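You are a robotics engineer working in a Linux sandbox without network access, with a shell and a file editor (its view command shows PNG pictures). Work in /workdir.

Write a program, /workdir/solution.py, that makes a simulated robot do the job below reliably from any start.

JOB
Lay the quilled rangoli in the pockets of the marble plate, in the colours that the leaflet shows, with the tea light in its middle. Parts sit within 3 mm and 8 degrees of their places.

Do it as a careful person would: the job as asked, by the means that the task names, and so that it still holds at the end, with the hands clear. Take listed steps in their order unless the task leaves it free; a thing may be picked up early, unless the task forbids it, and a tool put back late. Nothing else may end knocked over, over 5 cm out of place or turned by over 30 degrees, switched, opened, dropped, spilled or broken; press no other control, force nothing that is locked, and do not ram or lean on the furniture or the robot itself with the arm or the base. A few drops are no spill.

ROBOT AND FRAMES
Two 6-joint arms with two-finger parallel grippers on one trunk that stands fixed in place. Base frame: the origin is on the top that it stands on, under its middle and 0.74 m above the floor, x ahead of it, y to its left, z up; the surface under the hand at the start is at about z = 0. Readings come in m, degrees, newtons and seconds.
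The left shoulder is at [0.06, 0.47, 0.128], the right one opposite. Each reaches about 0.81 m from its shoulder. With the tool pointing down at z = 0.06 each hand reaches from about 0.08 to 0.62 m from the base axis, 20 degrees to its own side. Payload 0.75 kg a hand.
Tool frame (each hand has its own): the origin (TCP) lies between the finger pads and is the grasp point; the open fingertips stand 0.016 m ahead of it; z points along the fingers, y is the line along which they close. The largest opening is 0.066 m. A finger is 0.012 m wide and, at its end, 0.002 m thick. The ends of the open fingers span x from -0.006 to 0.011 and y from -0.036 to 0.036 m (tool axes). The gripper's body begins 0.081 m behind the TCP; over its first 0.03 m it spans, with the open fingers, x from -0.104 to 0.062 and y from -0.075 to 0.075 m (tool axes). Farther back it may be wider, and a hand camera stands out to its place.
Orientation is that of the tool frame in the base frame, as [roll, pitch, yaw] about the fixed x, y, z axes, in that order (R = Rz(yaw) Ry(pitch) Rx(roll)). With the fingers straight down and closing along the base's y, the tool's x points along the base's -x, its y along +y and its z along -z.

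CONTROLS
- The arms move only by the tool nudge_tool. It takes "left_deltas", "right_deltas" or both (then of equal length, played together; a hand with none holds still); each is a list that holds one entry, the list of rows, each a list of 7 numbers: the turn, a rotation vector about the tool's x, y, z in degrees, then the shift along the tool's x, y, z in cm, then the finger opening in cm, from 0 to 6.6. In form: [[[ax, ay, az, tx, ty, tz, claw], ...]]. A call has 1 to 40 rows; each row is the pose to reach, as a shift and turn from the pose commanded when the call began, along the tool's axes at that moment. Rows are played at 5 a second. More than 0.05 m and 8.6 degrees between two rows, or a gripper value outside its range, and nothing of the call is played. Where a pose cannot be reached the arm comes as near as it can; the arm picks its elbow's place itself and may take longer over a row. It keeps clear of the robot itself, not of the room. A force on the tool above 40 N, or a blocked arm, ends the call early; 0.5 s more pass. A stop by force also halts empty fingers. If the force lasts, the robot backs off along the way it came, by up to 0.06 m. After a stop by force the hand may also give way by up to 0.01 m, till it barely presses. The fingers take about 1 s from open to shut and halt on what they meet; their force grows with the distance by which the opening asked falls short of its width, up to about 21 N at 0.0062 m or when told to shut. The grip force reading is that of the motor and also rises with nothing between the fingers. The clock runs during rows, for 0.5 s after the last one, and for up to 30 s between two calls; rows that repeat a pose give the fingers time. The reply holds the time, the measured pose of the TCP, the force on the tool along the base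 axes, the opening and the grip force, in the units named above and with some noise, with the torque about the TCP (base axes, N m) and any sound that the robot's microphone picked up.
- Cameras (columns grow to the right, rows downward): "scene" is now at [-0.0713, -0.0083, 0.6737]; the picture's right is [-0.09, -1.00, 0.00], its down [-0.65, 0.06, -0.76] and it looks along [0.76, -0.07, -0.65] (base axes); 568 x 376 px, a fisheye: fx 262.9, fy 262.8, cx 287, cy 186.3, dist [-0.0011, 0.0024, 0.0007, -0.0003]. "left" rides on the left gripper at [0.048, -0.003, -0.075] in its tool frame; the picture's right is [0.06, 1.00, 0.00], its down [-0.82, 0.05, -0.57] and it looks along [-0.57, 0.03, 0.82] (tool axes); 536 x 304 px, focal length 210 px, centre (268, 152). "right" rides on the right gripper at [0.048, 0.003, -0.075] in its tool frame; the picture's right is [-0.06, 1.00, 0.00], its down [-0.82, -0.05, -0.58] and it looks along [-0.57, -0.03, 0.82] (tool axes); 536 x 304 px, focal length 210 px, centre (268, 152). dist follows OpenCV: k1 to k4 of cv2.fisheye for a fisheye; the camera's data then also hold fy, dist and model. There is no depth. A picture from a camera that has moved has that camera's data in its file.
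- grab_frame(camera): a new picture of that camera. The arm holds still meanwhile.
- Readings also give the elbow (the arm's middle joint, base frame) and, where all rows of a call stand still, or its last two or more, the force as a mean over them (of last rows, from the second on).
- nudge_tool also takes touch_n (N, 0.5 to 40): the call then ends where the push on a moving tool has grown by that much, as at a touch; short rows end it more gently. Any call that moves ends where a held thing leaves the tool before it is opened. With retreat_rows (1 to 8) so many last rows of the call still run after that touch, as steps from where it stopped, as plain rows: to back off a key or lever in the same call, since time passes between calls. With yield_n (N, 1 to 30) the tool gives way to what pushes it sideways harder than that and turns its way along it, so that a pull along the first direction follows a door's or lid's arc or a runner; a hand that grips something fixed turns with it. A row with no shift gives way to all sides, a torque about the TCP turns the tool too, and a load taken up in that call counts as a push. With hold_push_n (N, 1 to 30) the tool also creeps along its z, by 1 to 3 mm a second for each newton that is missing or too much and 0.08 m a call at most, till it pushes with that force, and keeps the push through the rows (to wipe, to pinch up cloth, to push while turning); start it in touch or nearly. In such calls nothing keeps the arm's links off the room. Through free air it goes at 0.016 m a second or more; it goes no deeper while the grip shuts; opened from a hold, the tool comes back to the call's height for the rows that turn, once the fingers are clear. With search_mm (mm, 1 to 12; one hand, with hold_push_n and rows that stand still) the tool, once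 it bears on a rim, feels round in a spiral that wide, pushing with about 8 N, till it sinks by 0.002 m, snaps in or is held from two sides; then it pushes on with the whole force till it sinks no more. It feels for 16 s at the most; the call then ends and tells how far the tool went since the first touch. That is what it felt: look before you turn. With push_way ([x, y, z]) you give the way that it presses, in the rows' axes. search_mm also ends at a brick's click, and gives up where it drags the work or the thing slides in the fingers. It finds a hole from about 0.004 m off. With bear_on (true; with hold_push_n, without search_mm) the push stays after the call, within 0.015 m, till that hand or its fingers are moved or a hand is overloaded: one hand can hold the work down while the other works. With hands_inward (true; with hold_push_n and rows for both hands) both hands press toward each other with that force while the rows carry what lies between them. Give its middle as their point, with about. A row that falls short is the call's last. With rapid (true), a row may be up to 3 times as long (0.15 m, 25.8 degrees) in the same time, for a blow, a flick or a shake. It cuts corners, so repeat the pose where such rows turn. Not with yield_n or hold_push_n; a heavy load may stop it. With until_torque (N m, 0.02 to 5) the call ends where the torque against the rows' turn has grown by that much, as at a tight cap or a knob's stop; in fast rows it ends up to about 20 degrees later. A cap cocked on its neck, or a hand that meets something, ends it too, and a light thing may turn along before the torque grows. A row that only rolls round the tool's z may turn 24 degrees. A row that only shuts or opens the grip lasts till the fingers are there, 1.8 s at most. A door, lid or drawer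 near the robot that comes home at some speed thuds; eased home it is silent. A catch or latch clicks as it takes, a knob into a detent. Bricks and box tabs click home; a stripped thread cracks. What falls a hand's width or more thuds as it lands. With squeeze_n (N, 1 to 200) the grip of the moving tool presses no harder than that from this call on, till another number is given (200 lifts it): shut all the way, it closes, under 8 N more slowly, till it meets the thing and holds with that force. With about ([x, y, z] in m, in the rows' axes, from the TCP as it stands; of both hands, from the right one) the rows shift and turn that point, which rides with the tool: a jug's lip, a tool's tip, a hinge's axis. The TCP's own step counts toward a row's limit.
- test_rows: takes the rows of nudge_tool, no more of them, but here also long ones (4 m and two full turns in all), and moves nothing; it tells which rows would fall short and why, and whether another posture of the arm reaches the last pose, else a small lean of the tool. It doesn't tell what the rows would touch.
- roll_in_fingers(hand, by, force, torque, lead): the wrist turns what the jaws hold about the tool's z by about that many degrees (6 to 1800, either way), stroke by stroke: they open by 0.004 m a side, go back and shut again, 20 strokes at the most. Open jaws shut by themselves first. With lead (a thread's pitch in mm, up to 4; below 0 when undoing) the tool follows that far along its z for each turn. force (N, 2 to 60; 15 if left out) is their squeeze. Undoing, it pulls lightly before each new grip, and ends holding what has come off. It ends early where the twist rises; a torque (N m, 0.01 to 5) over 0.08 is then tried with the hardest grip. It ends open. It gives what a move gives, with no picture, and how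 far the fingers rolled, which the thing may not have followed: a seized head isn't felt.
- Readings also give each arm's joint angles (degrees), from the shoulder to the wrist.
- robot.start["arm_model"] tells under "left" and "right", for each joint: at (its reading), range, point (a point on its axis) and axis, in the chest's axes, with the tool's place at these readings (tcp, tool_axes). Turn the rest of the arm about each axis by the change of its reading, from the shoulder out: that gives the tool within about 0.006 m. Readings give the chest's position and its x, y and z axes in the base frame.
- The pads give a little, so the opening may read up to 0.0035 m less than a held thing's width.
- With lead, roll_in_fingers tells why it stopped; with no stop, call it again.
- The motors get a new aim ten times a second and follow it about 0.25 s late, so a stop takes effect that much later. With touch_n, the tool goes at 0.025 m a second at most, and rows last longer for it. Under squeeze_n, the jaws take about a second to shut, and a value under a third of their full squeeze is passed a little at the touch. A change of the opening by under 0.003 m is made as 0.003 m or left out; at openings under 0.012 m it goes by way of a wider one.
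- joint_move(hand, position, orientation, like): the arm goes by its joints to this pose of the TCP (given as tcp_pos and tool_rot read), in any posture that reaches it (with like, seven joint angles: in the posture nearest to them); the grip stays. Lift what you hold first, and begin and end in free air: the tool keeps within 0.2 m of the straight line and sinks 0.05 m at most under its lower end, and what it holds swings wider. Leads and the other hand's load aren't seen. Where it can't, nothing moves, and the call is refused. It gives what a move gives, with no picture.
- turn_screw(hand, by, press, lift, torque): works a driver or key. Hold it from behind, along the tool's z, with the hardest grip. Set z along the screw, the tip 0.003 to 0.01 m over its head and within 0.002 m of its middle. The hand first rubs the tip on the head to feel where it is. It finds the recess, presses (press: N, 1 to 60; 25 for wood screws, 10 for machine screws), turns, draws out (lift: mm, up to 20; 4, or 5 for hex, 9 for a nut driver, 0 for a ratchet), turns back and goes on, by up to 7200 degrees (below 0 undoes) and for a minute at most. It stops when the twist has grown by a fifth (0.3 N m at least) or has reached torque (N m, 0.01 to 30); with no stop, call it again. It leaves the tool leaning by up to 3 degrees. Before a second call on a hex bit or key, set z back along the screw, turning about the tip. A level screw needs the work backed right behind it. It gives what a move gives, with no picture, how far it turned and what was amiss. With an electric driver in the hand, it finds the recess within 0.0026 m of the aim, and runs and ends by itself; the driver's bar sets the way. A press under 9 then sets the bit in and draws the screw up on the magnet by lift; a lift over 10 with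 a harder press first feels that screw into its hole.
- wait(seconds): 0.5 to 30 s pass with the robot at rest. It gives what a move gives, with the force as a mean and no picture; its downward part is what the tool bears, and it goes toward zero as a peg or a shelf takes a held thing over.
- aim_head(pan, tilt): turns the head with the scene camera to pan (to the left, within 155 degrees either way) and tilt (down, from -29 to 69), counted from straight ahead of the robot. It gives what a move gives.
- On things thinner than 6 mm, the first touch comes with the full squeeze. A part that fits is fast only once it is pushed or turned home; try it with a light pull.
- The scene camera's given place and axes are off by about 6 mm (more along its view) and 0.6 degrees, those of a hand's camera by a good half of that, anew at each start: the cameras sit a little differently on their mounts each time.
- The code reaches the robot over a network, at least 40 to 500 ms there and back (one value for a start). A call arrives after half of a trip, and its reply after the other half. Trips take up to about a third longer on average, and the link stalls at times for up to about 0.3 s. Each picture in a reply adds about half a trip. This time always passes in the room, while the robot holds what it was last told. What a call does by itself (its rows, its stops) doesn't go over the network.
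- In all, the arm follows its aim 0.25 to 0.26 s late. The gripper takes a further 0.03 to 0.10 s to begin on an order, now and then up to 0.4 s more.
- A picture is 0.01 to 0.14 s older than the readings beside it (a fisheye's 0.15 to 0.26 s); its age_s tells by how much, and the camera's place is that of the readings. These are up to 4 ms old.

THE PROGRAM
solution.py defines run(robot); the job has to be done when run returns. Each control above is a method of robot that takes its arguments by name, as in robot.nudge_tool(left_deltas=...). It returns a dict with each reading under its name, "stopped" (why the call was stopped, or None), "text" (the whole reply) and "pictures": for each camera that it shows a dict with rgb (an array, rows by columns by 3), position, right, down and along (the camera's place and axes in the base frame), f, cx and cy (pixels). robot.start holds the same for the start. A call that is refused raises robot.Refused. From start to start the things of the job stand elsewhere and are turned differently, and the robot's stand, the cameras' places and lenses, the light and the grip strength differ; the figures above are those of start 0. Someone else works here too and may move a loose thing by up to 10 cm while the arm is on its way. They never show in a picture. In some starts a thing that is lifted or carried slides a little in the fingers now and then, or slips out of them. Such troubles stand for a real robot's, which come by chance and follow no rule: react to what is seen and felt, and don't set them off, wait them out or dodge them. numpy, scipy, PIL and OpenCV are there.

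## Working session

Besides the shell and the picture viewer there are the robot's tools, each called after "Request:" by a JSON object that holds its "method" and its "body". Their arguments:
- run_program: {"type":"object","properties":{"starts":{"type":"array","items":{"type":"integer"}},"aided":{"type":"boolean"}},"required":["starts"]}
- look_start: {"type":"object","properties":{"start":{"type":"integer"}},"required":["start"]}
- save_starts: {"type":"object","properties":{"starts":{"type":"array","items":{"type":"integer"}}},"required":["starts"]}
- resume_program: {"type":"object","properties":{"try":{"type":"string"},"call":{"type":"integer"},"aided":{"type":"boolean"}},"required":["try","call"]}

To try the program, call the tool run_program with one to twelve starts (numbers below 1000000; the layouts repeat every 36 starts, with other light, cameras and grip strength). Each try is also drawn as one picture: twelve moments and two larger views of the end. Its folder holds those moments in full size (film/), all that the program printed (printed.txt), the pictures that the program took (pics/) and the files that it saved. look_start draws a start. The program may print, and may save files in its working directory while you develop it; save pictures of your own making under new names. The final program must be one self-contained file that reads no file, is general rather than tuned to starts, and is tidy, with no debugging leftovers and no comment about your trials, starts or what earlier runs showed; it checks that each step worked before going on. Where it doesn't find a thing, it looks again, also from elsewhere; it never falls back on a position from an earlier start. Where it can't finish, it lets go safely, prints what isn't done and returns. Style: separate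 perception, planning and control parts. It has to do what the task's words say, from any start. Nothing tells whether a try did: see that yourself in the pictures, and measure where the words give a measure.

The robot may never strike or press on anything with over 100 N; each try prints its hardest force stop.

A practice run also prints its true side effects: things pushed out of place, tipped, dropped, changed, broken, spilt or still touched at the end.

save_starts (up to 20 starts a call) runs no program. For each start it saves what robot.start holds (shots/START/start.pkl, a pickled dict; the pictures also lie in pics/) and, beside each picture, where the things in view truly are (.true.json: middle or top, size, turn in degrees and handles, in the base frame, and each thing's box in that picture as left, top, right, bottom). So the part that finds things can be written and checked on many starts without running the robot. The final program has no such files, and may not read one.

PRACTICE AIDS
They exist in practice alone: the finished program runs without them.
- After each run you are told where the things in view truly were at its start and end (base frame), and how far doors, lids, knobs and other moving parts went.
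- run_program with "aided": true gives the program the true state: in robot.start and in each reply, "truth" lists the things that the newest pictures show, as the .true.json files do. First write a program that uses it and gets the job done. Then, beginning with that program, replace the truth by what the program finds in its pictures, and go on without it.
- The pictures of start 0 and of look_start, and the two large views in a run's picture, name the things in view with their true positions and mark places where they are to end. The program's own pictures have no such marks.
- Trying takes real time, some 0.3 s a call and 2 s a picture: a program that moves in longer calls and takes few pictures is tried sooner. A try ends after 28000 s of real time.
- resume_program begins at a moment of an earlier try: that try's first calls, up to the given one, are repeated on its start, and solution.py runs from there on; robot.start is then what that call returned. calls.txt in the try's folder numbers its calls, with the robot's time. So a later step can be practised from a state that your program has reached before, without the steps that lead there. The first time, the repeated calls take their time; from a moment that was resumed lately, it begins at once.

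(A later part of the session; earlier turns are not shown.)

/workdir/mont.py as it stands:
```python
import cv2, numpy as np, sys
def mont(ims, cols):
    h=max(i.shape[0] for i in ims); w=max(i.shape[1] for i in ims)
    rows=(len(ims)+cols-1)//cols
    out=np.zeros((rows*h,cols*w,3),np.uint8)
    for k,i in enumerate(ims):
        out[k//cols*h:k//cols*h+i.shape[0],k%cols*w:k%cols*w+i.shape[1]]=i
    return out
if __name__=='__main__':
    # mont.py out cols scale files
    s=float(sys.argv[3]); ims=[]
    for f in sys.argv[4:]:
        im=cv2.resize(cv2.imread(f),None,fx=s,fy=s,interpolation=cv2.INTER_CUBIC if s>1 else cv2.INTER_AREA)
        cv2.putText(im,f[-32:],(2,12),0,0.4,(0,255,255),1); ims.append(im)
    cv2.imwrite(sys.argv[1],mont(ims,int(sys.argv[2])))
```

View /workdir/v/a.png

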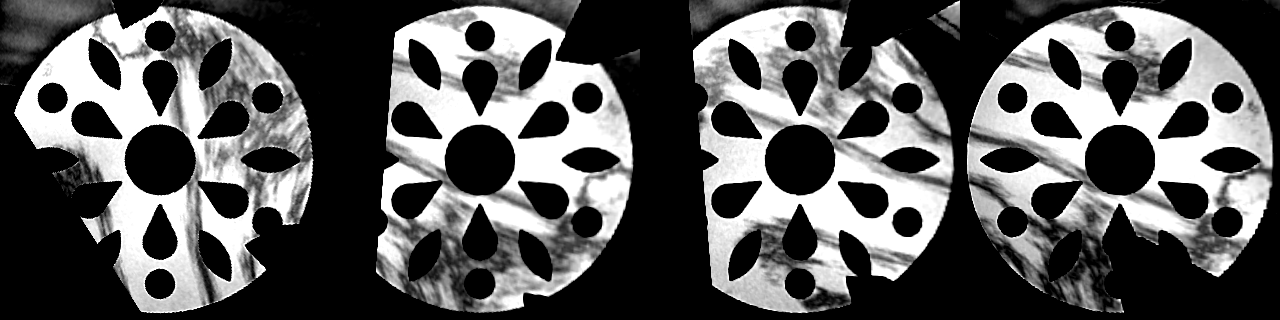

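Request:
{"method": "run_program", "body": {"starts": [71,72,73,74,76,77,78,79,80,81,84,86]}}

```text
start 71: the program ran to its end; ended at 1142 s after 618 calls; force stops 0; side effects: none; picture: runs/028_start71/film.png
truly, at the start (base frame, m): marble rangoli plate middle [0.287, 0.027, 0.007], turned -90.0 degrees; large quilled petal middle [0.281, 0.335, 0.012], turned -81.0 degrees; large quilled leaf middle [0.212, 0.389, 0.012], turned -12.0 degrees; large quilled coil middle [0.339, 0.259, 0.012], turned 84.0 degrees; large quilled petal middle [0.224, 0.259, 0.012], turned -93.0 degrees; large quilled leaf middle [0.396, 0.335, 0.012], turned -93.0 degrees; large quilled coil middle [0.336, 0.302, 0.012], turned 158.0 degrees; large quilled petal middle [0.224, 0.335, 0.012], turned -76.0 degrees; large quilled leaf middle [0.396, 0.411, 0.012], turned 83.0 degrees; large quilled coil middle [0.32, 0.401, 0.012], turned -30.0 degrees; large quilled petal middle [0.281, -0.169, 0.012], turned 101.0 degrees; large quilled leaf middle [0.224, -0.245, 0.012], turned -80.0 degrees; large quilled coil middle [0.281, -0.321, 0.012], turned -90.0 degrees; large quilled petal middle [0.224, -0.169, 0.012], turned 95.0 degrees; large quilled leaf middle [0.281, -0.245, 0.012], turned -88.0 degrees; large quilled coil middle [0.224, -0.321, 0.012], turned -96.0 degrees
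truly, at the end (base frame, m): marble rangoli plate middle [0.287, 0.027, 0.007], turned -90.0 degrees; large quilled petal middle [0.258, 0.078, 0.017], turned 121.0 degrees; large quilled leaf middle [0.365, 0.072, 0.017], turned 31.0 degrees; large quilled coil middle [0.388, 0.028, 0.017], turned 90.0 degrees; large quilled petal middle [0.317, 0.078, 0.017], turned 61.0 degrees; large quilled leaf middle [0.287, 0.117, 0.017], turned -89.0 degrees; large quilled coil middle [0.338, 0.114, 0.017], turned 94.0 degrees; large quilled petal middle [0.346, 0.028, 0.017], turned 0.0 degrees; large quilled leaf middle [0.209, 0.071, 0.017], turned 151.0 degrees; large quilled coil middle [0.236, 0.115, 0.017], turned -90.0 degrees; large quilled petal middle [0.317, -0.024, 0.017], turned -60.0 degrees; large quilled leaf middle [0.289, -0.063, 0.017], turned -90.0 degrees; large quilled coil middle [0.187, 0.027, 0.017], turned -92.0 degrees; large quilled petal middle [0.259, -0.024, 0.017], turned -120.0 degrees; large quilled leaf middle [0.21, -0.019, 0.017], turned -150.0 degrees; large quilled coil middle [0.238, -0.061, 0.017], turned -83.0 degrees
The rangoli is laid.
cpu 90 calls 618 views 121 MB 233

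start 72: the program ran to its end; ended at 1155 s after 557 calls; force stops 0; side effects: none; picture: runs/028_start72/film.png
truly, at the start (base frame, m): marble rangoli plate middle [0.337, -0.006, 0.007], turned -83.0 degrees; large quilled petal middle [0.354, 0.296, 0.012], turned 151.0 degrees; large quilled leaf middle [0.216, 0.24, 0.008], turned -62.0 degrees; large quilled coil middle [0.323, 0.374, 0.012], turned -95.0 degrees; large quilled petal middle [0.274, 0.209, 0.012], turned -93.0 degrees; large quilled leaf middle [0.446, 0.285, 0.012], turned -93.0 degrees; large quilled coil middle [0.385, 0.447, 0.008], turned -136.0 degrees; large quilled petal middle [0.262, 0.446, 0.008], turned -177.0 degrees; large quilled leaf middle [0.446, 0.361, 0.012], turned 83.0 degrees; large quilled coil middle [0.37, 0.216, 0.012], turned -20.0 degrees; large quilled petal middle [0.331, -0.219, 0.012], turned 101.0 degrees; large quilled leaf middle [0.274, -0.295, 0.012], turned -80.0 degrees; large quilled coil middle [0.331, -0.371, 0.012], turned -90.0 degrees; large quilled petal middle [0.274, -0.219, 0.012], turned 95.0 degrees; large quilled leaf middle [0.331, -0.295, 0.012], turned -88.0 degrees; large quilled coil middle [0.274, -0.371, 0.012], turned -96.0 degrees
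truly, at the end (base frame, m): marble rangoli plate middle [0.337, -0.006, 0.007], turned -83.0 degrees; large quilled petal middle [0.301, 0.04, 0.017], turned 128.0 degrees; large quilled leaf middle [0.409, 0.048, 0.017], turned 36.0 degrees; large quilled coil middle [0.277, 0.074, 0.017], turned -116.0 degrees; large quilled petal middle [0.359, 0.048, 0.017], turned 67.0 degrees; large quilled leaf middle [0.325, 0.084, 0.017], turned -83.0 degrees; large quilled coil middle [0.376, 0.088, 0.017], turned 135.0 degrees; large quilled petal middle [0.395, 0.002, 0.017], turned 7.0 degrees; large quilled leaf middle [0.254, 0.029, 0.017], turned 157.0 degrees; large quilled coil middle [0.438, 0.006, 0.017], turned -9.0 degrees; large quilled petal middle [0.279, -0.013, 0.017], turned -173.0 degrees; large quilled leaf middle [0.349, -0.096, 0.017], turned -83.0 degrees; large quilled coil middle [0.398, -0.086, 0.017], turned -19.0 degrees; large quilled petal middle [0.314, -0.061, 0.017], turned -113.0 degrees; large quilled leaf middle [0.265, -0.061, 0.017], turned -143.0 degrees; large quilled coil middle [0.298, -0.099, 0.017], turned -60.0 degrees
The rangoli is laid.
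cpu 81 calls 557 views 114 MB 225

start 73: the program ran to its end; ended at 1152 s after 567 calls; force stops 0; side effects: none; picture: runs/028_start73/film.png
truly, at the start (base frame, m): marble rangoli plate middle [0.295, 0.04, 0.007], turned -88.0 degrees; large quilled petal middle [0.377, 0.31, 0.012], turned -88.0 degrees; large quilled leaf middle [0.223, 0.505, 0.008], turned 92.0 degrees; large quilled coil middle [0.35, 0.255, 0.012], turned -149.0 degrees; large quilled petal middle [0.272, 0.258, 0.012], turned -94.0 degrees; large quilled leaf middle [0.445, 0.33, 0.012], turned -94.0 degrees; large quilled coil middle [0.253, 0.33, 0.012], turned -28.0 degrees; large quilled petal middle [0.345, 0.495, 0.008], turned 166.0 degrees; large quilled leaf middle [0.447, 0.406, 0.012], turned 81.0 degrees; large quilled coil middle [0.309, 0.342, 0.012], turned -5.0 degrees; large quilled petal middle [0.331, -0.169, 0.012], turned 101.0 degrees; large quilled leaf middle [0.274, -0.245, 0.012], turned -80.0 degrees; large quilled coil middle [0.331, -0.321, 0.012], turned -90.0 degrees; large quilled petal middle [0.274, -0.169, 0.012], turned 95.0 degrees; large quilled leaf middle [0.331, -0.245, 0.012], turned -88.0 degrees; large quilled coil middle [0.274, -0.321, 0.012], turned -96.0 degrees
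truly, at the end (base frame, m): marble rangoli plate middle [0.295, 0.04, 0.007], turned -88.0 degrees; large quilled petal middle [0.354, 0.042, 0.017], turned 2.0 degrees; large quilled leaf middle [0.371, 0.087, 0.017], turned 32.0 degrees; large quilled coil middle [0.241, 0.126, 0.017], turned -177.0 degrees; large quilled petal middle [0.323, 0.091, 0.017], turned 62.0 degrees; large quilled leaf middle [0.291, 0.13, 0.017], turned -87.0 degrees; large quilled coil middle [0.342, 0.129, 0.017], turned -91.0 degrees; large quilled petal middle [0.264, 0.09, 0.017], turned 123.0 degrees; large quilled leaf middle [0.215, 0.082, 0.017], turned 151.0 degrees; large quilled coil middle [0.396, 0.044, 0.017], turned 3.0 degrees; large quilled petal middle [0.236, 0.038, 0.017], turned -177.0 degrees; large quilled leaf middle [0.299, -0.05, 0.017], turned -88.0 degrees; large quilled coil middle [0.348, -0.046, 0.017], turned -23.0 degrees; large quilled petal middle [0.267, -0.012, 0.017], turned -118.0 degrees; large quilled leaf middle [0.219, -0.009, 0.017], turned -146.0 degrees; large quilled coil middle [0.248, -0.05, 0.017], turned -65.0 degrees
The rangoli is laid.
cpu 93 calls 567 views 112 MB 223

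start 74: the program ran to its end; ended at 1087 s after 578 calls; force stops 0; side effects: none; picture: runs/028_start74/film.png
truly, at the start (base frame, m): marble rangoli plate middle [0.27, -0.002, 0.007], turned -93.0 degrees; large quilled petal middle [0.281, 0.285, 0.012], turned -81.0 degrees; large quilled leaf middle [0.289, 0.427, 0.008], turned -9.0 degrees; large quilled coil middle [0.334, 0.298, 0.012], turned -59.0 degrees; large quilled petal middle [0.224, 0.209, 0.012], turned -93.0 degrees; large quilled leaf middle [0.396, 0.285, 0.012], turned -93.0 degrees; large quilled coil middle [0.344, 0.22, 0.012], turned -152.0 degrees; large quilled petal middle [0.224, 0.285, 0.012], turned -76.0 degrees; large quilled leaf middle [0.396, 0.361, 0.012], turned 83.0 degrees; large quilled coil middle [0.27, 0.369, 0.012], turned -17.0 degrees; large quilled petal middle [0.281, -0.219, 0.012], turned 101.0 degrees; large quilled leaf middle [0.224, -0.295, 0.012], turned -80.0 degrees; large quilled coil middle [0.281, -0.371, 0.012], turned -90.0 degrees; large quilled petal middle [0.224, -0.219, 0.012], turned 95.0 degrees; large quilled leaf middle [0.281, -0.295, 0.012], turned -88.0 degrees; large quilled coil middle [0.224, -0.371, 0.012], turned -96.0 degrees
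truly, at the end (base frame, m): marble rangoli plate middle [0.27, -0.002, 0.007], turned -93.0 degrees; large quilled petal middle [0.243, 0.05, 0.017], turned 117.0 degrees; large quilled leaf middle [0.35, 0.039, 0.017], turned 27.0 degrees; large quilled coil middle [0.371, -0.008, 0.017], turned -57.0 degrees; large quilled petal middle [0.302, 0.047, 0.017], turned 57.0 degrees; large quilled leaf middle [0.275, 0.088, 0.017], turned -93.0 degrees; large quilled coil middle [0.325, 0.083, 0.017], turned 140.0 degrees; large quilled petal middle [0.238, -0.05, 0.017], turned -123.0 degrees; large quilled leaf middle [0.194, 0.048, 0.017], turned 147.0 degrees; large quilled coil middle [0.224, 0.088, 0.017], turned -52.0 degrees; large quilled petal middle [0.211, 0.002, 0.017], turned 177.0 degrees; large quilled leaf middle [0.264, -0.092, 0.017], turned -93.0 degrees; large quilled coil middle [0.315, -0.092, 0.017], turned -29.0 degrees; large quilled petal middle [0.329, -0.005, 0.017], turned -4.0 degrees; large quilled leaf middle [0.19, -0.042, 0.017], turned -154.0 degrees; large quilled coil middle [0.214, -0.087, 0.017], turned -70.0 degrees
The rangoli is laid.
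cpu 88 calls 578 views 124 MB 233

start 76: the program ran to its end; ended at 3246 s after 2009 calls; force stops 0; side effects: none; picture: runs/028_start76/film.png
truly, at the start (base frame, m): marble rangoli plate middle [0.292, -0.102, 0.007], turned -96.0 degrees; large quilled petal middle [0.302, 0.159, 0.012], turned -41.0 degrees; large quilled leaf middle [0.237, 0.247, 0.012], turned -103.0 degrees; large quilled coil middle [0.335, 0.364, 0.008], turned 119.0 degrees; large quilled petal middle [0.224, 0.109, 0.012], turned -93.0 degrees; large quilled leaf middle [0.396, 0.185, 0.012], turned -93.0 degrees; large quilled coil middle [0.301, 0.286, 0.012], turned -159.0 degrees; large quilled petal middle [0.217, 0.359, 0.008], turned 60.0 degrees; large quilled leaf middle [0.396, 0.261, 0.012], turned 83.0 degrees; large quilled coil middle [0.246, 0.158, 0.012], turned 103.0 degrees; large quilled petal middle [0.281, -0.319, 0.012], turned 101.0 degrees; large quilled leaf middle [0.224, -0.395, 0.012], turned -80.0 degrees; large quilled coil middle [0.281, -0.471, 0.012], turned -90.0 degrees; large quilled petal middle [0.224, -0.319, 0.012], turned 95.0 degrees; large quilled leaf middle [0.281, -0.395, 0.012], turned -88.0 degrees; large quilled coil middle [0.224, -0.471, 0.012], turned -96.0 degrees
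truly, at the end (base frame, m): marble rangoli plate middle [0.292, -0.102, 0.007], turned -96.0 degrees; large quilled petal middle [0.35, -0.108, 0.017], turned -6.0 degrees; large quilled leaf middle [0.219, -0.048, 0.017], turned -36.0 degrees; large quilled coil middle [0.392, -0.113, 0.017], turned -91.0 degrees; large quilled petal middle [0.316, -0.156, 0.017], turned -66.0 degrees; large quilled leaf middle [0.374, -0.066, 0.017], turned -156.0 degrees; large quilled coil middle [0.352, -0.02, 0.017], turned 130.0 degrees; large quilled petal middle [0.268, -0.048, 0.017], turned 114.0 degrees; large quilled leaf middle [0.302, -0.013, 0.017], turned 84.0 degrees; large quilled coil middle [0.251, -0.009, 0.017], turned 97.0 degrees; large quilled petal middle [0.327, -0.055, 0.017], turned 54.0 degrees; large quilled leaf middle [0.365, -0.154, 0.017], turned -36.0 degrees; large quilled coil middle [0.333, -0.195, 0.017], turned -1.0 degrees; large quilled petal middle [0.257, -0.15, 0.017], turned -126.0 degrees; large quilled leaf middle [0.21, -0.139, 0.017], turned -157.0 degrees; large quilled coil middle [0.233, -0.184, 0.017], turned -42.0 degrees
Not laid: tea light
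cpu 236 calls 2009 views 809 MB 889

start 77: the program ran to its end; ended at 849 s after 521 calls; force stops 0; side effects: none; picture: runs/028_start77/film.png
truly, at the start (base frame, m): marble rangoli plate middle [0.333, -0.054, 0.007], turned -171.0 degrees; large quilled petal middle [0.3, 0.231, 0.012], turned 58.0 degrees; large quilled leaf middle [0.377, 0.236, 0.012], turned -95.0 degrees; large quilled coil middle [0.389, 0.159, 0.012], turned 84.0 degrees; large quilled petal middle [0.274, 0.159, 0.012], turned -93.0 degrees; large quilled leaf middle [0.446, 0.235, 0.012], turned -93.0 degrees; large quilled coil middle [0.238, 0.415, 0.008], turned 163.0 degrees; large quilled petal middle [0.35, 0.328, 0.012], turned -20.0 degrees; large quilled leaf middle [0.446, 0.311, 0.012], turned 83.0 degrees; large quilled coil middle [0.331, 0.159, 0.012], turned -92.0 degrees; large quilled petal middle [0.331, -0.269, 0.012], turned 101.0 degrees; large quilled leaf middle [0.274, -0.345, 0.012], turned -80.0 degrees; large quilled coil middle [0.331, -0.421, 0.012], turned -90.0 degrees; large quilled petal middle [0.274, -0.269, 0.012], turned 95.0 degrees; large quilled leaf middle [0.331, -0.345, 0.012], turned -88.0 degrees; large quilled coil middle [0.274, -0.421, 0.012], turned -96.0 degrees
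truly, at the end (base frame, m): marble rangoli plate middle [0.333, -0.054, 0.007], turned -171.0 degrees; large quilled petal middle [0.279, -0.033, 0.017], turned 159.0 degrees; large quilled leaf middle [0.276, 0.016, 0.017], turned -51.0 degrees; large quilled coil middle [0.238, -0.018, 0.017], turned 69.0 degrees; large quilled petal middle [0.323, 0.004, 0.017], turned 100.0 degrees; large quilled leaf middle [0.365, 0.031, 0.017], turned -110.0 degrees; large quilled coil middle [0.316, 0.046, 0.017], turned 138.0 degrees; large quilled petal middle [0.378, -0.016, 0.017], turned 40.0 degrees; large quilled leaf middle [0.244, -0.068, 0.017], turned 10.0 degrees; large quilled coil middle [0.411, 0.01, 0.017], turned -146.0 degrees; large quilled petal middle [0.287, -0.091, 0.017], turned -140.0 degrees; large quilled leaf middle [0.301, -0.139, 0.017], turned -111.0 degrees; large quilled coil middle [0.256, -0.117, 0.017], turned -26.0 degrees; large quilled petal middle [0.343, -0.111, 0.017], turned -81.0 degrees; large quilled leaf middle [0.39, -0.124, 0.017], turned -50.0 degrees; large quilled coil middle [0.35, -0.154, 0.017], turned -22.0 degrees
The rangoli is laid.
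cpu 74 calls 521 views 108 MB 222

start 78: the program ran to its end; ended at 1238 s after 620 calls; force stops 0; side effects: none; picture: runs/028_start78/film.png
truly, at the start (base frame, m): marble rangoli plate middle [0.295, 0.009, 0.007], turned -90.0 degrees; large quilled petal middle [0.281, 0.285, 0.012], turned -81.0 degrees; large quilled leaf middle [0.217, 0.27, 0.012], turned 127.0 degrees; large quilled coil middle [0.168, 0.257, 0.008], turned 131.0 degrees; large quilled petal middle [0.224, 0.209, 0.012], turned -93.0 degrees; large quilled leaf middle [0.396, 0.285, 0.012], turned -93.0 degrees; large quilled coil middle [0.344, 0.312, 0.012], turned -119.0 degrees; large quilled petal middle [0.27, 0.384, 0.012], turned 106.0 degrees; large quilled leaf middle [0.396, 0.361, 0.012], turned 83.0 degrees; large quilled coil middle [0.265, 0.464, 0.008], turned -90.0 degrees; large quilled petal middle [0.281, -0.219, 0.012], turned 101.0 degrees; large quilled leaf middle [0.224, -0.295, 0.012], turned -80.0 degrees; large quilled coil middle [0.281, -0.371, 0.012], turned -90.0 degrees; large quilled petal middle [0.224, -0.219, 0.012], turned 95.0 degrees; large quilled leaf middle [0.281, -0.295, 0.012], turned -88.0 degrees; large quilled coil middle [0.224, -0.371, 0.012], turned -96.0 degrees
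truly, at the end (base frame, m): marble rangoli plate middle [0.295, 0.009, 0.007], turned -90.0 degrees; large quilled petal middle [0.353, 0.01, 0.017], turned 0.0 degrees; large quilled leaf middle [0.295, 0.099, 0.017], turned 90.0 degrees; large quilled coil middle [0.244, 0.096, 0.017], turned 130.0 degrees; large quilled petal middle [0.324, 0.06, 0.017], turned 60.0 degrees; large quilled leaf middle [0.216, 0.054, 0.017], turned -29.0 degrees; large quilled coil middle [0.344, 0.097, 0.017], turned 176.0 degrees; large quilled petal middle [0.266, 0.06, 0.017], turned 120.0 degrees; large quilled leaf middle [0.373, 0.055, 0.017], turned 30.0 degrees; large quilled coil middle [0.396, 0.009, 0.017], turned 75.0 degrees; large quilled petal middle [0.325, -0.041, 0.017], turned -60.0 degrees; large quilled leaf middle [0.217, -0.036, 0.017], turned -150.0 degrees; large quilled coil middle [0.194, 0.008, 0.017], turned -95.0 degrees; large quilled petal middle [0.266, -0.042, 0.017], turned -120.0 degrees; large quilled leaf middle [0.296, -0.08, 0.017], turned -89.0 degrees; large quilled coil middle [0.245, -0.079, 0.017], turned -65.0 degrees
The rangoli is laid.
cpu 96 calls 620 views 136 MB 249

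start 79: the program ran to its end; ended at 1469 s after 747 calls; force stops 0; side effects: none; picture: runs/028_start79/film.png
truly, at the start (base frame, m): marble rangoli plate middle [0.353, -0.042, 0.007], turned -88.0 degrees; large quilled petal middle [0.269, 0.295, 0.012], turned 102.0 degrees; large quilled leaf middle [0.345, 0.398, 0.008], turned -90.0 degrees; large quilled coil middle [0.368, 0.337, 0.012], turned -95.0 degrees; large quilled petal middle [0.274, 0.159, 0.012], turned -93.0 degrees; large quilled leaf middle [0.446, 0.235, 0.012], turned -93.0 degrees; large quilled coil middle [0.333, 0.19, 0.012], turned -19.0 degrees; large quilled petal middle [0.252, 0.226, 0.012], turned 31.0 degrees; large quilled leaf middle [0.446, 0.311, 0.012], turned 83.0 degrees; large quilled coil middle [0.296, 0.423, 0.008], turned -111.0 degrees; large quilled petal middle [0.331, -0.269, 0.012], turned 101.0 degrees; large quilled leaf middle [0.274, -0.345, 0.012], turned -80.0 degrees; large quilled coil middle [0.331, -0.421, 0.012], turned -90.0 degrees; large quilled petal middle [0.274, -0.269, 0.012], turned 95.0 degrees; large quilled leaf middle [0.331, -0.345, 0.012], turned -88.0 degrees; large quilled coil middle [0.274, -0.421, 0.012], turned -96.0 degrees
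truly, at the end (base frame, m): marble rangoli plate middle [0.353, -0.042, 0.007], turned -88.0 degrees; large quilled petal middle [0.323, 0.007, 0.017], turned 121.0 degrees; large quilled leaf middle [0.35, 0.048, 0.017], turned -89.0 degrees; large quilled coil middle [0.3, 0.044, 0.017], turned -92.0 degrees; large quilled petal middle [0.381, 0.01, 0.017], turned 61.0 degrees; large quilled leaf middle [0.273, 0.001, 0.017], turned -28.0 degrees; large quilled coil middle [0.401, 0.047, 0.017], turned -52.0 degrees; large quilled petal middle [0.412, -0.041, 0.017], turned 3.0 degrees; large quilled leaf middle [0.433, -0.085, 0.017], turned -28.0 degrees; large quilled coil middle [0.454, -0.04, 0.017], turned 44.0 degrees; large quilled petal middle [0.295, -0.043, 0.017], turned -179.0 degrees; large quilled leaf middle [0.276, -0.089, 0.017], turned -149.0 degrees; large quilled coil middle [0.406, -0.128, 0.017], turned -10.0 degrees; large quilled petal middle [0.325, -0.094, 0.017], turned -119.0 degrees; large quilled leaf middle [0.356, -0.133, 0.017], turned -88.0 degrees; large quilled coil middle [0.305, -0.132, 0.017], turned -36.0 degrees
The rangoli is laid.
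cpu 106 calls 747 views 142 MB 254

start 80: the program ran to its end; ended at 1062 s after 569 calls; force stops 0; side effects: none; picture: runs/028_start80/film.png
truly, at the start (base frame, m): marble rangoli plate middle [0.313, 0.055, 0.007], turned -94.0 degrees; large quilled petal middle [0.351, 0.423, 0.012], turned 35.0 degrees; large quilled leaf middle [0.348, 0.49, 0.008], turned 86.0 degrees; large quilled coil middle [0.389, 0.259, 0.012], turned 84.0 degrees; large quilled petal middle [0.274, 0.259, 0.012], turned -93.0 degrees; large quilled leaf middle [0.446, 0.335, 0.012], turned -93.0 degrees; large quilled coil middle [0.383, 0.32, 0.012], turned -125.0 degrees; large quilled petal middle [0.274, 0.335, 0.012], turned -76.0 degrees; large quilled leaf middle [0.446, 0.411, 0.012], turned 83.0 degrees; large quilled coil middle [0.342, 0.266, 0.012], turned 3.0 degrees; large quilled petal middle [0.331, -0.169, 0.012], turned 101.0 degrees; large quilled leaf middle [0.274, -0.245, 0.012], turned -80.0 degrees; large quilled coil middle [0.331, -0.321, 0.012], turned -90.0 degrees; large quilled petal middle [0.274, -0.169, 0.012], turned 95.0 degrees; large quilled leaf middle [0.331, -0.245, 0.012], turned -88.0 degrees; large quilled coil middle [0.274, -0.321, 0.012], turned -96.0 degrees
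truly, at the end (base frame, m): marble rangoli plate middle [0.313, 0.055, 0.007], turned -94.0 degrees; large quilled petal middle [0.372, 0.05, 0.017], turned -4.0 degrees; large quilled leaf middle [0.394, 0.094, 0.017], turned 26.0 degrees; large quilled coil middle [0.414, 0.047, 0.017], turned 86.0 degrees; large quilled petal middle [0.347, 0.104, 0.017], turned 57.0 degrees; large quilled leaf middle [0.32, 0.145, 0.017], turned -94.0 degrees; large quilled coil middle [0.37, 0.139, 0.017], turned 165.0 degrees; large quilled petal middle [0.288, 0.108, 0.017], turned 116.0 degrees; large quilled leaf middle [0.238, 0.106, 0.017], turned -34.0 degrees; large quilled coil middle [0.269, 0.146, 0.017], turned -31.0 degrees; large quilled petal middle [0.255, 0.059, 0.017], turned 176.0 degrees; large quilled leaf middle [0.388, 0.004, 0.017], turned 146.0 degrees; large quilled coil middle [0.212, 0.061, 0.017], turned -98.0 degrees; large quilled petal middle [0.28, 0.006, 0.017], turned -124.0 degrees; large quilled leaf middle [0.232, 0.015, 0.017], turned -154.0 degrees; large quilled coil middle [0.257, -0.029, 0.017], turned -70.0 degrees
The rangoli is laid.
cpu 82 calls 569 views 113 MB 221

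start 81: the program ran to its end; ended at 1200 s after 541 calls; force stops 0; side effects: none; picture: runs/028_start81/film.png
truly, at the start (base frame, m): marble rangoli plate middle [0.272, 0.006, 0.007], turned -93.0 degrees; large quilled petal middle [0.283, 0.308, 0.012], turned -121.0 degrees; large quilled leaf middle [0.304, 0.451, 0.008], turned -178.0 degrees; large quilled coil middle [0.339, 0.209, 0.012], turned 84.0 degrees; large quilled petal middle [0.224, 0.209, 0.012], turned -93.0 degrees; large quilled leaf middle [0.396, 0.285, 0.012], turned -93.0 degrees; large quilled coil middle [0.282, 0.246, 0.012], turned -179.0 degrees; large quilled petal middle [0.344, 0.293, 0.012], turned -96.0 degrees; large quilled leaf middle [0.396, 0.361, 0.012], turned 83.0 degrees; large quilled coil middle [0.229, 0.371, 0.012], turned 125.0 degrees; large quilled petal middle [0.281, -0.219, 0.012], turned 101.0 degrees; large quilled leaf middle [0.224, -0.295, 0.012], turned -80.0 degrees; large quilled coil middle [0.281, -0.371, 0.012], turned -90.0 degrees; large quilled petal middle [0.224, -0.219, 0.012], turned 95.0 degrees; large quilled leaf middle [0.281, -0.295, 0.012], turned -88.0 degrees; large quilled coil middle [0.224, -0.371, 0.012], turned -96.0 degrees
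truly, at the end (base frame, m): marble rangoli plate middle [0.272, 0.006, 0.007], turned -93.0 degrees; large quilled petal middle [0.245, 0.058, 0.017], turned 117.0 degrees; large quilled leaf middle [0.197, 0.055, 0.017], turned 147.0 degrees; large quilled coil middle [0.373, 0.0, 0.017], turned 85.0 degrees; large quilled petal middle [0.305, 0.055, 0.017], turned 57.0 degrees; large quilled leaf middle [0.353, 0.047, 0.017], turned 27.0 degrees; large quilled coil middle [0.327, 0.091, 0.017], turned 143.0 degrees; large quilled petal middle [0.33, 0.003, 0.017], turned -2.0 degrees; large quilled leaf middle [0.277, 0.096, 0.017], turned 88.0 degrees; large quilled coil middle [0.226, 0.097, 0.017], turned 92.0 degrees; large quilled petal middle [0.214, 0.009, 0.017], turned 177.0 degrees; large quilled leaf middle [0.268, -0.084, 0.017], turned -93.0 degrees; large quilled coil middle [0.318, -0.084, 0.017], turned -29.0 degrees; large quilled petal middle [0.24, -0.043, 0.017], turned -124.0 degrees; large quilled leaf middle [0.192, -0.034, 0.017], turned -154.0 degrees; large quilled coil middle [0.217, -0.079, 0.017], turned -46.0 degrees
The rangoli is laid.
cpu 80 calls 541 views 109 MB 219

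start 84: the program ran to its end; ended at 2452 s after 1289 calls; force stops 0; side effects: none; picture: runs/028_start84/film.png
truly, at the start (base frame, m): marble rangoli plate middle [0.384, 0.029, 0.007], turned -90.0 degrees; large quilled petal middle [0.331, 0.335, 0.012], turned -81.0 degrees; large quilled leaf middle [0.322, 0.418, 0.012], turned 14.0 degrees; large quilled coil middle [0.385, 0.297, 0.012], turned 1.0 degrees; large quilled petal middle [0.274, 0.259, 0.012], turned -93.0 degrees; large quilled leaf middle [0.446, 0.335, 0.012], turned -93.0 degrees; large quilled coil middle [0.374, 0.373, 0.012], turned -173.0 degrees; large quilled petal middle [0.355, 0.488, 0.008], turned 124.0 degrees; large quilled leaf middle [0.446, 0.411, 0.012], turned 83.0 degrees; large quilled coil middle [0.216, 0.511, 0.008], turned 105.0 degrees; large quilled petal middle [0.331, -0.169, 0.012], turned 101.0 degrees; large quilled leaf middle [0.274, -0.245, 0.012], turned -80.0 degrees; large quilled coil middle [0.331, -0.321, 0.012], turned -90.0 degrees; large quilled petal middle [0.274, -0.169, 0.012], turned 95.0 degrees; large quilled leaf middle [0.331, -0.245, 0.012], turned -88.0 degrees; large quilled coil middle [0.274, -0.321, 0.012], turned -96.0 degrees
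truly, at the end (base frame, m): marble rangoli plate middle [0.384, 0.029, 0.007], turned -90.0 degrees; large quilled petal middle [0.442, 0.03, 0.017], turned 1.0 degrees; large quilled leaf middle [0.306, 0.073, 0.017], turned -29.0 degrees; large quilled coil middle [0.333, 0.117, 0.017], turned -29.0 degrees; large quilled petal middle [0.413, 0.08, 0.017], turned 61.0 degrees; large quilled leaf middle [0.383, 0.119, 0.017], turned -90.0 degrees; large quilled coil middle [0.374, 0.373, 0.012], turned -173.0 degrees; large quilled petal middle [0.355, 0.079, 0.017], turned 121.0 degrees; large quilled leaf middle [0.462, 0.075, 0.017], turned 30.0 degrees; large quilled coil middle [0.485, 0.03, 0.017], turned -99.0 degrees; large quilled petal middle [0.414, -0.022, 0.017], turned -61.0 degrees; large quilled leaf middle [0.384, -0.061, 0.017], turned -90.0 degrees; large quilled coil middle [0.283, 0.029, 0.017], turned -94.0 degrees; large quilled petal middle [0.355, -0.022, 0.017], turned -120.0 degrees; large quilled leaf middle [0.307, -0.017, 0.017], turned -149.0 degrees; large quilled coil middle [0.334, -0.059, 0.017], turned -65.0 degrees
Not laid: yellow coil
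cpu 210 calls 1289 views 417 MB 532

start 86: the program ran to its end; ended at 5652 s after 3336 calls; force stops 0; side effects: none; picture: runs/028_start86/film.png
truly, at the start (base frame, m): marble rangoli plate middle [0.36, 0.102, 0.007], turned -91.0 degrees; large quilled petal middle [0.32, 0.555, 0.008], turned 172.0 degrees; large quilled leaf middle [0.303, 0.467, 0.012], turned 64.0 degrees; large quilled coil middle [0.345, 0.332, 0.012], turned 71.0 degrees; large quilled petal middle [0.274, 0.309, 0.012], turned -93.0 degrees; large quilled leaf middle [0.446, 0.385, 0.012], turned -93.0 degrees; large quilled coil middle [0.273, 0.402, 0.012], turned -44.0 degrees; large quilled petal middle [0.214, 0.386, 0.008], turned 77.0 degrees; large quilled leaf middle [0.446, 0.461, 0.012], turned 83.0 degrees; large quilled coil middle [0.21, 0.546, 0.008], turned -36.0 degrees; large quilled petal middle [0.331, -0.119, 0.012], turned 101.0 degrees; large quilled leaf middle [0.274, -0.195, 0.012], turned -80.0 degrees; large quilled coil middle [0.331, -0.271, 0.012], turned -90.0 degrees; large quilled petal middle [0.274, -0.119, 0.012], turned 95.0 degrees; large quilled leaf middle [0.331, -0.195, 0.012], turned -88.0 degrees; large quilled coil middle [0.274, -0.271, 0.012], turned -96.0 degrees
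truly, at the end (base frame, m): marble rangoli plate middle [0.36, 0.102, 0.007], turned -91.0 degrees; large quilled petal middle [0.332, 0.153, 0.017], turned 120.0 degrees; large quilled leaf middle [0.282, 0.149, 0.017], turned -30.0 degrees; large quilled coil middle [0.31, 0.191, 0.017], turned 65.0 degrees; large quilled petal middle [0.39, 0.153, 0.017], turned 59.0 degrees; large quilled leaf middle [0.438, 0.146, 0.017], turned 30.0 degrees; large quilled coil middle [0.413, 0.189, 0.017], turned -110.0 degrees; large quilled petal middle [0.214, 0.386, 0.008], turned 77.0 degrees; large quilled leaf middle [0.361, 0.192, 0.017], turned -91.0 degrees; large quilled coil middle [0.461, 0.1, 0.017], turned 114.0 degrees; large quilled petal middle [0.301, 0.103, 0.017], turned 179.0 degrees; large quilled leaf middle [0.281, 0.058, 0.017], turned -151.0 degrees; large quilled coil middle [0.259, 0.103, 0.017], turned 84.0 degrees; large quilled petal middle [0.33, 0.052, 0.017], turned -121.0 degrees; large quilled leaf middle [0.358, 0.012, 0.017], turned -90.0 degrees; large quilled coil middle [0.307, 0.015, 0.017], turned -68.0 degrees
Not laid: pink petal
cpu 664 calls 3336 views 1385 MB 1478
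```

```bash
cd /workdir; echo "#76"; grep -v settle runs/028_start76/trace.txt | grep -n "tea light" | cut -c1-170 | head -24; echo "#84"; grep -v settle runs/028_start84/trace.txt | awk '/== yellow/{f=1} f' | grep -E "==|RELAY|looked.*yellow|STUDY|INTERR|REJ|PUTB|inspect" | cut -c1-170 | head -30; echo "#86"; grep -v settle runs/028_start86/trace.txt | grep -E "pink|RELAY|INTERR" | cut -c1-200 | head -30
```

```text
#76
23:[53|v21] looked (0.26, np.float64(-0.54)) blue coil 0.90@0.228,-0.471 green leaf 0.79@0.407,-0.491 green leaf 0.83@0.228,-0.395 green leaf 0.75@0.285,-0.395 orange pet
397:[566|v111] == tea light [ 418.57 -595.85    2.  ] pocket 19 right 0.00 0.00 
398:[568|v112] inspect tea light 0.94 84 0.93 -0.05 [ 419.68 -597.11   -0.     -0.01    0.04    0.  ]
400:[570|v113] inspect tea light 0.92 87 0.97 -0.03 [ 419.63 -596.95   -0.16   -0.05    0.03    0.  ]
405:[583|v113] == tea light [ 419.63 -596.95   -0.16] pocket 19 right 0.00 0.00 
406:[585|v114] inspect tea light -0.25 39 0.43 3.24 [ 390.73 -627.17    0.09    0.01   -0.04   -0.  ]
407:[585|v114] == tea light [ 419.63 -596.95   -0.16] pocket 19 right 0.00 0.00 astray
425:[622|v132] looked (0.22, np.float64(0.3)) tea light 0.38@0.304,0.396
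428:[628|v135] looked (0.28, np.float64(0.04)) tea light 0.35@0.291,-0.164
433:[636|v139] == tea light [ 291.   -164.19    2.  ] pocket 19 right 0.00 0.00 astray
434:[636|v139] == tea light [304.17 395.69   2.  ] pocket 19 left 3.89 -15.00 
435:[638|v140] inspect tea light 0.00 30 0.33 -0.36 [302.31 409.43   3.99   0.     0.02   0.  ]
436:[638|v140] == tea light [304.17 395.69   2.  ] pocket 19 left 3.89 -15.00 astray
465:[697|v169] looked (0.28, np.float64(-0.04)) tea light 0.44@0.291,-0.151
481:[728|v184] == tea light [ 290.89 -151.33    2.  ] pocket 19 right 0.00 0.00 astray
510:[787|v213] looked (0.28, np.float64(-0.04)) tea light 0.45@0.290,-0.151
526:[818|v228] == tea light [ 290.02 -151.29    2.  ] pocket 19 right 0.00 0.00 astray
555:[877|v257] looked (0.28, np.float64(-0.04)) tea light 0.45@0.292,-0.151
571:[908|v272] == tea light [ 291.54 -151.04    2.  ] pocket 19 right 0.00 0.00 astray
600:[967|v301] looked (0.28, np.float64(-0.04)) tea light 0.45@0.292,-0.151
616:[998|v316] == tea light [ 291.64 -151.27    2.  ] pocket 19 right 0.00 0.00 astray
645:[1057|v345] looked (0.28, np.float64(-0.04)) tea light 0.45@0.292,-0.152
661:[1088|v360] == tea light [ 291.86 -151.81    2.  ] pocket 19 right 0.00 0.00 astray
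727:[1226|v427] looked (0.38, np.float64(0.64)) tea light 0.42@0.361,0.451
#84
[559|v106] == yellow coil [ 327.4  -323.43    2.  ] pocket 17 right 0.54 0.00 
[561|v107] inspect yellow coil 0.82 64 1.00 0.76 [ 329.17 -322.9     4.     -0.03   -0.04    0.  ]
[563|v108] inspect yellow coil 0.84 63 0.98 0.78 [ 328.99 -323.25    3.59   -0.07   -0.08   -0.  ]
[582|v110] == yellow coil [ 370.32 -296.92    2.  ] pocket 18 right 0.95 -8.00 
[584|v111] inspect yellow coil 0.81 64 1.00 0.80 [ 371.85 -294.53    4.02    0.02   -0.01   -0.  ]
[586|v112] inspect yellow coil 0.83 64 1.00 0.78 [ 371.86 -294.79    3.8     0.01   -0.02   -0.  ]
[604|v114] == yellow coil [368.97 370.98   2.  ] pocket 16 left 0.16 0.00 
[607|v115] inspect yellow coil 0.37 64 1.00 0.30 [369.2  371.46   4.01  -0.01  -0.01  -0.  ]
[607|v115] == yellow coil [368.97 370.98   2.  ] pocket 16 left 0.16 0.00 astray
[613|v118] STUDY yellow coil 0.86 [374.45 368.4    4.14] 61.42 -29.61
[617|v119] == yellow coil [ 296.15 -612.18    2.  ] pocket 16 None inf 0.00 
[620|v120] RELAY right 0.17 330.00 0.00
[622|v121] inspect yellow coil 0.52 10 0.21 6.13 [ 267.54 -579.04    4.1    -0.01    0.02   -0.  ]
[622|v121] == yellow coil [ 296.15 -612.18    2.  ] pocket 16 None inf 0.00 astray
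[628|v124] STUDY yellow coil 25.49 [ 328.85 -573.81  -32.38] 43.97 -95.35
[628|v124] == yellow coil [ 256.85 -509.78    2.  ] pocket 16 None inf 0.00 
[632|v125] RELAY right 0.26 0.00 0.00
[634|v126] inspect yellow coil 0.58 18 0.28 6.19 [ 253.48 -512.81    4.07    0.01    0.02   -0.  ]
[634|v126] == yellow coil [ 256.85 -509.78    2.  ] pocket 16 None inf 0.00 astray
[640|v129] STUDY yellow coil 8.72 [ 264.18 -510.27   13.16] 31.03 46.50
[640|v129] == yellow coil [ 347.9  -565.43    2.  ] pocket 16 None inf 0.00 
[644|v130] RELAY right 0.17 330.00 0.00
[646|v131] inspect yellow coil 0.61 12 0.19 2.81 [ 361.09 -547.4     0.05    0.      0.      0.  ]
[646|v131] == yellow coil [ 347.9  -565.43    2.  ] pocket 16 None inf 0.00 astray
[652|v134] STUDY yellow coil 8.58 [ 344.07 -556.51    0.87] 31.34 36.27
[654|v135] looked (0.26, np.float64(-0.54)) yellow coil 0.64@0.315,-0.546
[654|v135] == yellow coil [ 314.59 -546.7     2.  ] pocket 16 None inf 0.00 
[658|v136] RELAY right 0.18 330.00 0.00
[660|v137] inspect yellow coil -0.24 0 0.00 0.00 [ 308.34 -561.7     4.      0.      0.      0.  ]
[660|v137] == yellow coil [ 314.59 -546.7     2.  ] pocket 16 None inf 0.00 astray
#86
[42|v16] looked (0.26, np.float64(0.54)) blue coil 0.65@0.212,0.546 green leaf 0.75@0.450,0.460 green leaf 0.68@0.305,0.466 orange petal 0.78@0.275,0.300 pink petal 0.85@0.218,0.393 pink petal 0.79@0.
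[57|v23] looked (0.34, np.float64(-0.36)) green leaf 0.72@0.275,-0.195 green leaf 0.83@0.332,-0.195 orange petal 0.80@0.331,-0.110 pink petal 0.59@0.277,-0.109 tea light 0.90@0.515,-0.296 yellow coil 
[82|v29] == pink petal [314.62 556.79   2.  ] pocket 2 left 0.04 0.00 
[85|v30] inspect pink petal 0.89 96 1.00 -0.46 [314.67 556.69  -0.01  -0.02  -0.12 171.2 ]
[87|v31] inspect pink petal 0.89 96 1.00 -0.35 [314.7  556.67   0.02  -0.15  -0.13 171.22]
[102|v33] CHECK pink petal [-0.78 -0.24 -0.04 -0.29 -0.26  0.47] tilt 0.39
[103|v33] == pink petal [ 275.12 -109.7     2.  ] pocket 3 right 2.45 -8.00 
[106|v34] inspect pink petal 0.87 96 1.00 1.52 [ 274.99 -110.37    4.04   -0.01    0.05   94.63]
[108|v35] inspect pink petal 0.90 96 1.00 1.61 [ 275.16 -110.39    4.04   -0.      0.16   94.73]
[127|v37] CHECK pink petal [-0.03  0.62  0.15 -0.14 -0.12 -0.22] tilt 0.18
[128|v37] == pink petal [218.22 392.59   2.  ] pocket 1 None inf 0.00 
[132|v38] RELAY left 3.95 270.00 0.00
[134|v39] inspect pink petal 0.89 88 0.92 -0.00 [218.75 394.16  -0.    -0.03  -0.01  76.11]
[134|v39] == pink petal [218.75 394.16  -0.  ] pocket 1 None inf 0.00 
[138|v40] RELAY left 11.96 270.00 0.00
[140|v41] inspect pink petal 0.88 89 0.93 -0.01 [218.64 394.22  -0.     0.01  -0.04  76.34]
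[142|v42] inspect pink petal 0.88 81 0.84 0.35 [218.59 394.19  -0.07  -0.01  -0.07  76.28]
[213|v76] looked (0.26, np.float64(0.54)) pink petal 0.82@0.219,0.393
[213|v76] == pink petal [218.54 393.47   2.  ] pocket 1 None inf 0.00 
[217|v77] RELAY left 3.95 270.00 0.00
[219|v78] inspect pink petal 0.89 88 0.92 -0.03 [218.53 394.38  -0.     0.    -0.04  76.18]
[219|v78] == pink petal [218.53 394.38  -0.  ] pocket 1 None inf 0.00 
[223|v79] RELAY left 11.97 270.00 0.00
[225|v80] inspect pink petal 0.89 90 0.94 0.09 [218.87 394.32  -0.     0.01  -0.04  76.14]
[227|v81] inspect pink petal 0.88 79 0.82 0.31 [218.81 394.35  -0.07  -0.04  -0.03  76.19]
[298|v115] looked (0.26, np.float64(0.54)) pink petal 0.82@0.219,0.394
[298|v115] == pink petal [219.27 394.46   2.  ] pocket 1 None inf 0.00 
[302|v116] RELAY left 3.95 270.00 0.00
[304|v117] inspect pink petal 0.89 89 0.93 0.02 [218.77 394.16  -0.01   0.01  -0.04  76.18]
[304|v117] == pink petal [218.77 394.16  -0.01] pocket 1 None inf 0.00 
```

```bash
cd /workdir && sed -n '397,412p' <(grep -v settle runs/028_start76/trace.txt) | cut -c1-150; grep -A12 "v113\] room" runs/028_start76/trace.txt | cut -c1-100; echo; grep -A16 "^\[128|v37" runs/028_start86/trace.txt | cut -c1-150; cat pics.py; python3 pics.py 028_start76:113,114,115 028_start84:115,116,117 028_start86:39,41,42
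```

```text
[566|v111] == tea light [ 418.57 -595.85    2.  ] pocket 19 right 0.00 0.00 
[568|v112] inspect tea light 0.94 84 0.93 -0.05 [ 419.68 -597.11   -0.     -0.01    0.04    0.  ]
[568|v112] room inf
[570|v113] inspect tea light 0.92 87 0.97 -0.03 [ 419.63 -596.95   -0.16   -0.05    0.03    0.  ]
[570|v113] room inf
[574|v113] grip 36.70 [ 0.41  0.07  1.    0.04  0.11 -0.03]
[576|v113] STOPPED stopped in row 23 (right hand): the held thing left the tool; the commanded pose is now the measured one
[576|v113] INTERRUPTED stopped in row 23 (right hand): the held thing left the tool; the commanded pose is now the measured one 8.40 [ 292.   -128.22 
[583|v113] == tea light [ 419.63 -596.95   -0.16] pocket 19 right 0.00 0.00 
[585|v114] inspect tea light -0.25 39 0.43 3.24 [ 390.73 -627.17    0.09    0.01   -0.04   -0.  ]
[585|v114] == tea light [ 419.63 -596.95   -0.16] pocket 19 right 0.00 0.00 astray
[587|v115] looked (np.float64(0.4596334713592736), np.float64(-0.59694638310329))
[589|v116] looked (np.float64(0.5596334713592737), np.float64(-0.59694638310329))
[591|v117] looked (np.float64(0.35963347135927365), np.float64(-0.59694638310329))
[593|v118] looked (0.26, np.float64(-0.54))
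[595|v119] looked (0.44, np.float64(-0.44))
[570|v113] room inf
[571|v113]     settle [-0.47 -1.28 -1.39]
[572|v113]     settle [ 0.15 -0.23  1.41]
[573|v113]     settle [0.05 0.38 0.28]
[574|v113] grip 36.70 [ 0.41  0.07  1.    0.04  0.11 -0.03]
[576|v113] STOPPED stopped in row 23 (right hand): the held thing left the tool; the commanded pose 
[576|v113] INTERRUPTED stopped in row 23 (right hand): the held thing left the tool; the commanded p
[579|v113]     settle [ 0.66 -0.54 -1.6 ]
[583|v113] == tea light [ 419.63 -596.95   -0.16] pocket 19 right 0.00 0.00 
[585|v114] inspect tea light -0.25 39 0.43 3.24 [ 390.73 -627.17    0.09    0.01   -0.04   -0.  ]
[585|v114] == tea light [ 419.63 -596.95   -0.16] pocket 19 right 0.00 0.00 astray
[587|v115] looked (np.float64(0.4596334713592736), np.float64(-0.59694638310329))
[589|v116] looked (np.float64(0.5596334713592737), np.float64(-0.59694638310329))

[128|v37] == pink petal [218.22 392.59   2.  ] pocket 1 None inf 0.00 
[132|v38] overview 0.82 [354. 102.  14.   0.   0.  -2.]
[132|v38] RELAY left 3.95 270.00 0.00
[134|v39] inspect pink petal 0.89 88 0.92 -0.00 [218.75 394.16  -0.    -0.03  -0.01  76.11]
[134|v39] room 2.98
[134|v39] == pink petal [218.75 394.16  -0.  ] pocket 1 None inf 0.00 
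[138|v40] overview 0.82 [354. 102.  14.   0.   0.  -2.]
[138|v40] RELAY left 11.96 270.00 0.00
[140|v41] inspect pink petal 0.88 89 0.93 -0.01 [218.64 394.22  -0.     0.01  -0.04  76.34]
[140|v41] room 2.96
[142|v42] inspect pink petal 0.88 81 0.84 0.35 [218.59 394.19  -0.07  -0.01  -0.07  76.28]
[142|v42] room 2.73
[143|v42] DRAW None inf 0.00 0.00
[145|v43] looked (0.26, np.float64(0.54))
[147|v44] looked (0.44, np.float64(0.44))
[149|v45] looked (0.34, np.float64(0.36))
[151|v46] looked (0.22, np.float64(0.3))
import sys,glob,cv2
from mont import mont
ims=[]
for a in sys.argv[1:]:
    r,vs=a.split(':'); F=sorted(glob.glob(f'runs/{r}/pics/*.png'),key=lambda f:int(f.split('/')[-1].split('_')[0]))[3:]
    for v in vs.split(','):
        im=cv2.imread(F[int(v)]); im=cv2.resize(im,(536,304)); cv2.putText(im,f'{r} {v}',(4,14),0,.5,(0,255,255),1); ims.append(im)
cv2.imwrite('v/a.png',mont(ims,3 if len(ims)>4 else 2))
```

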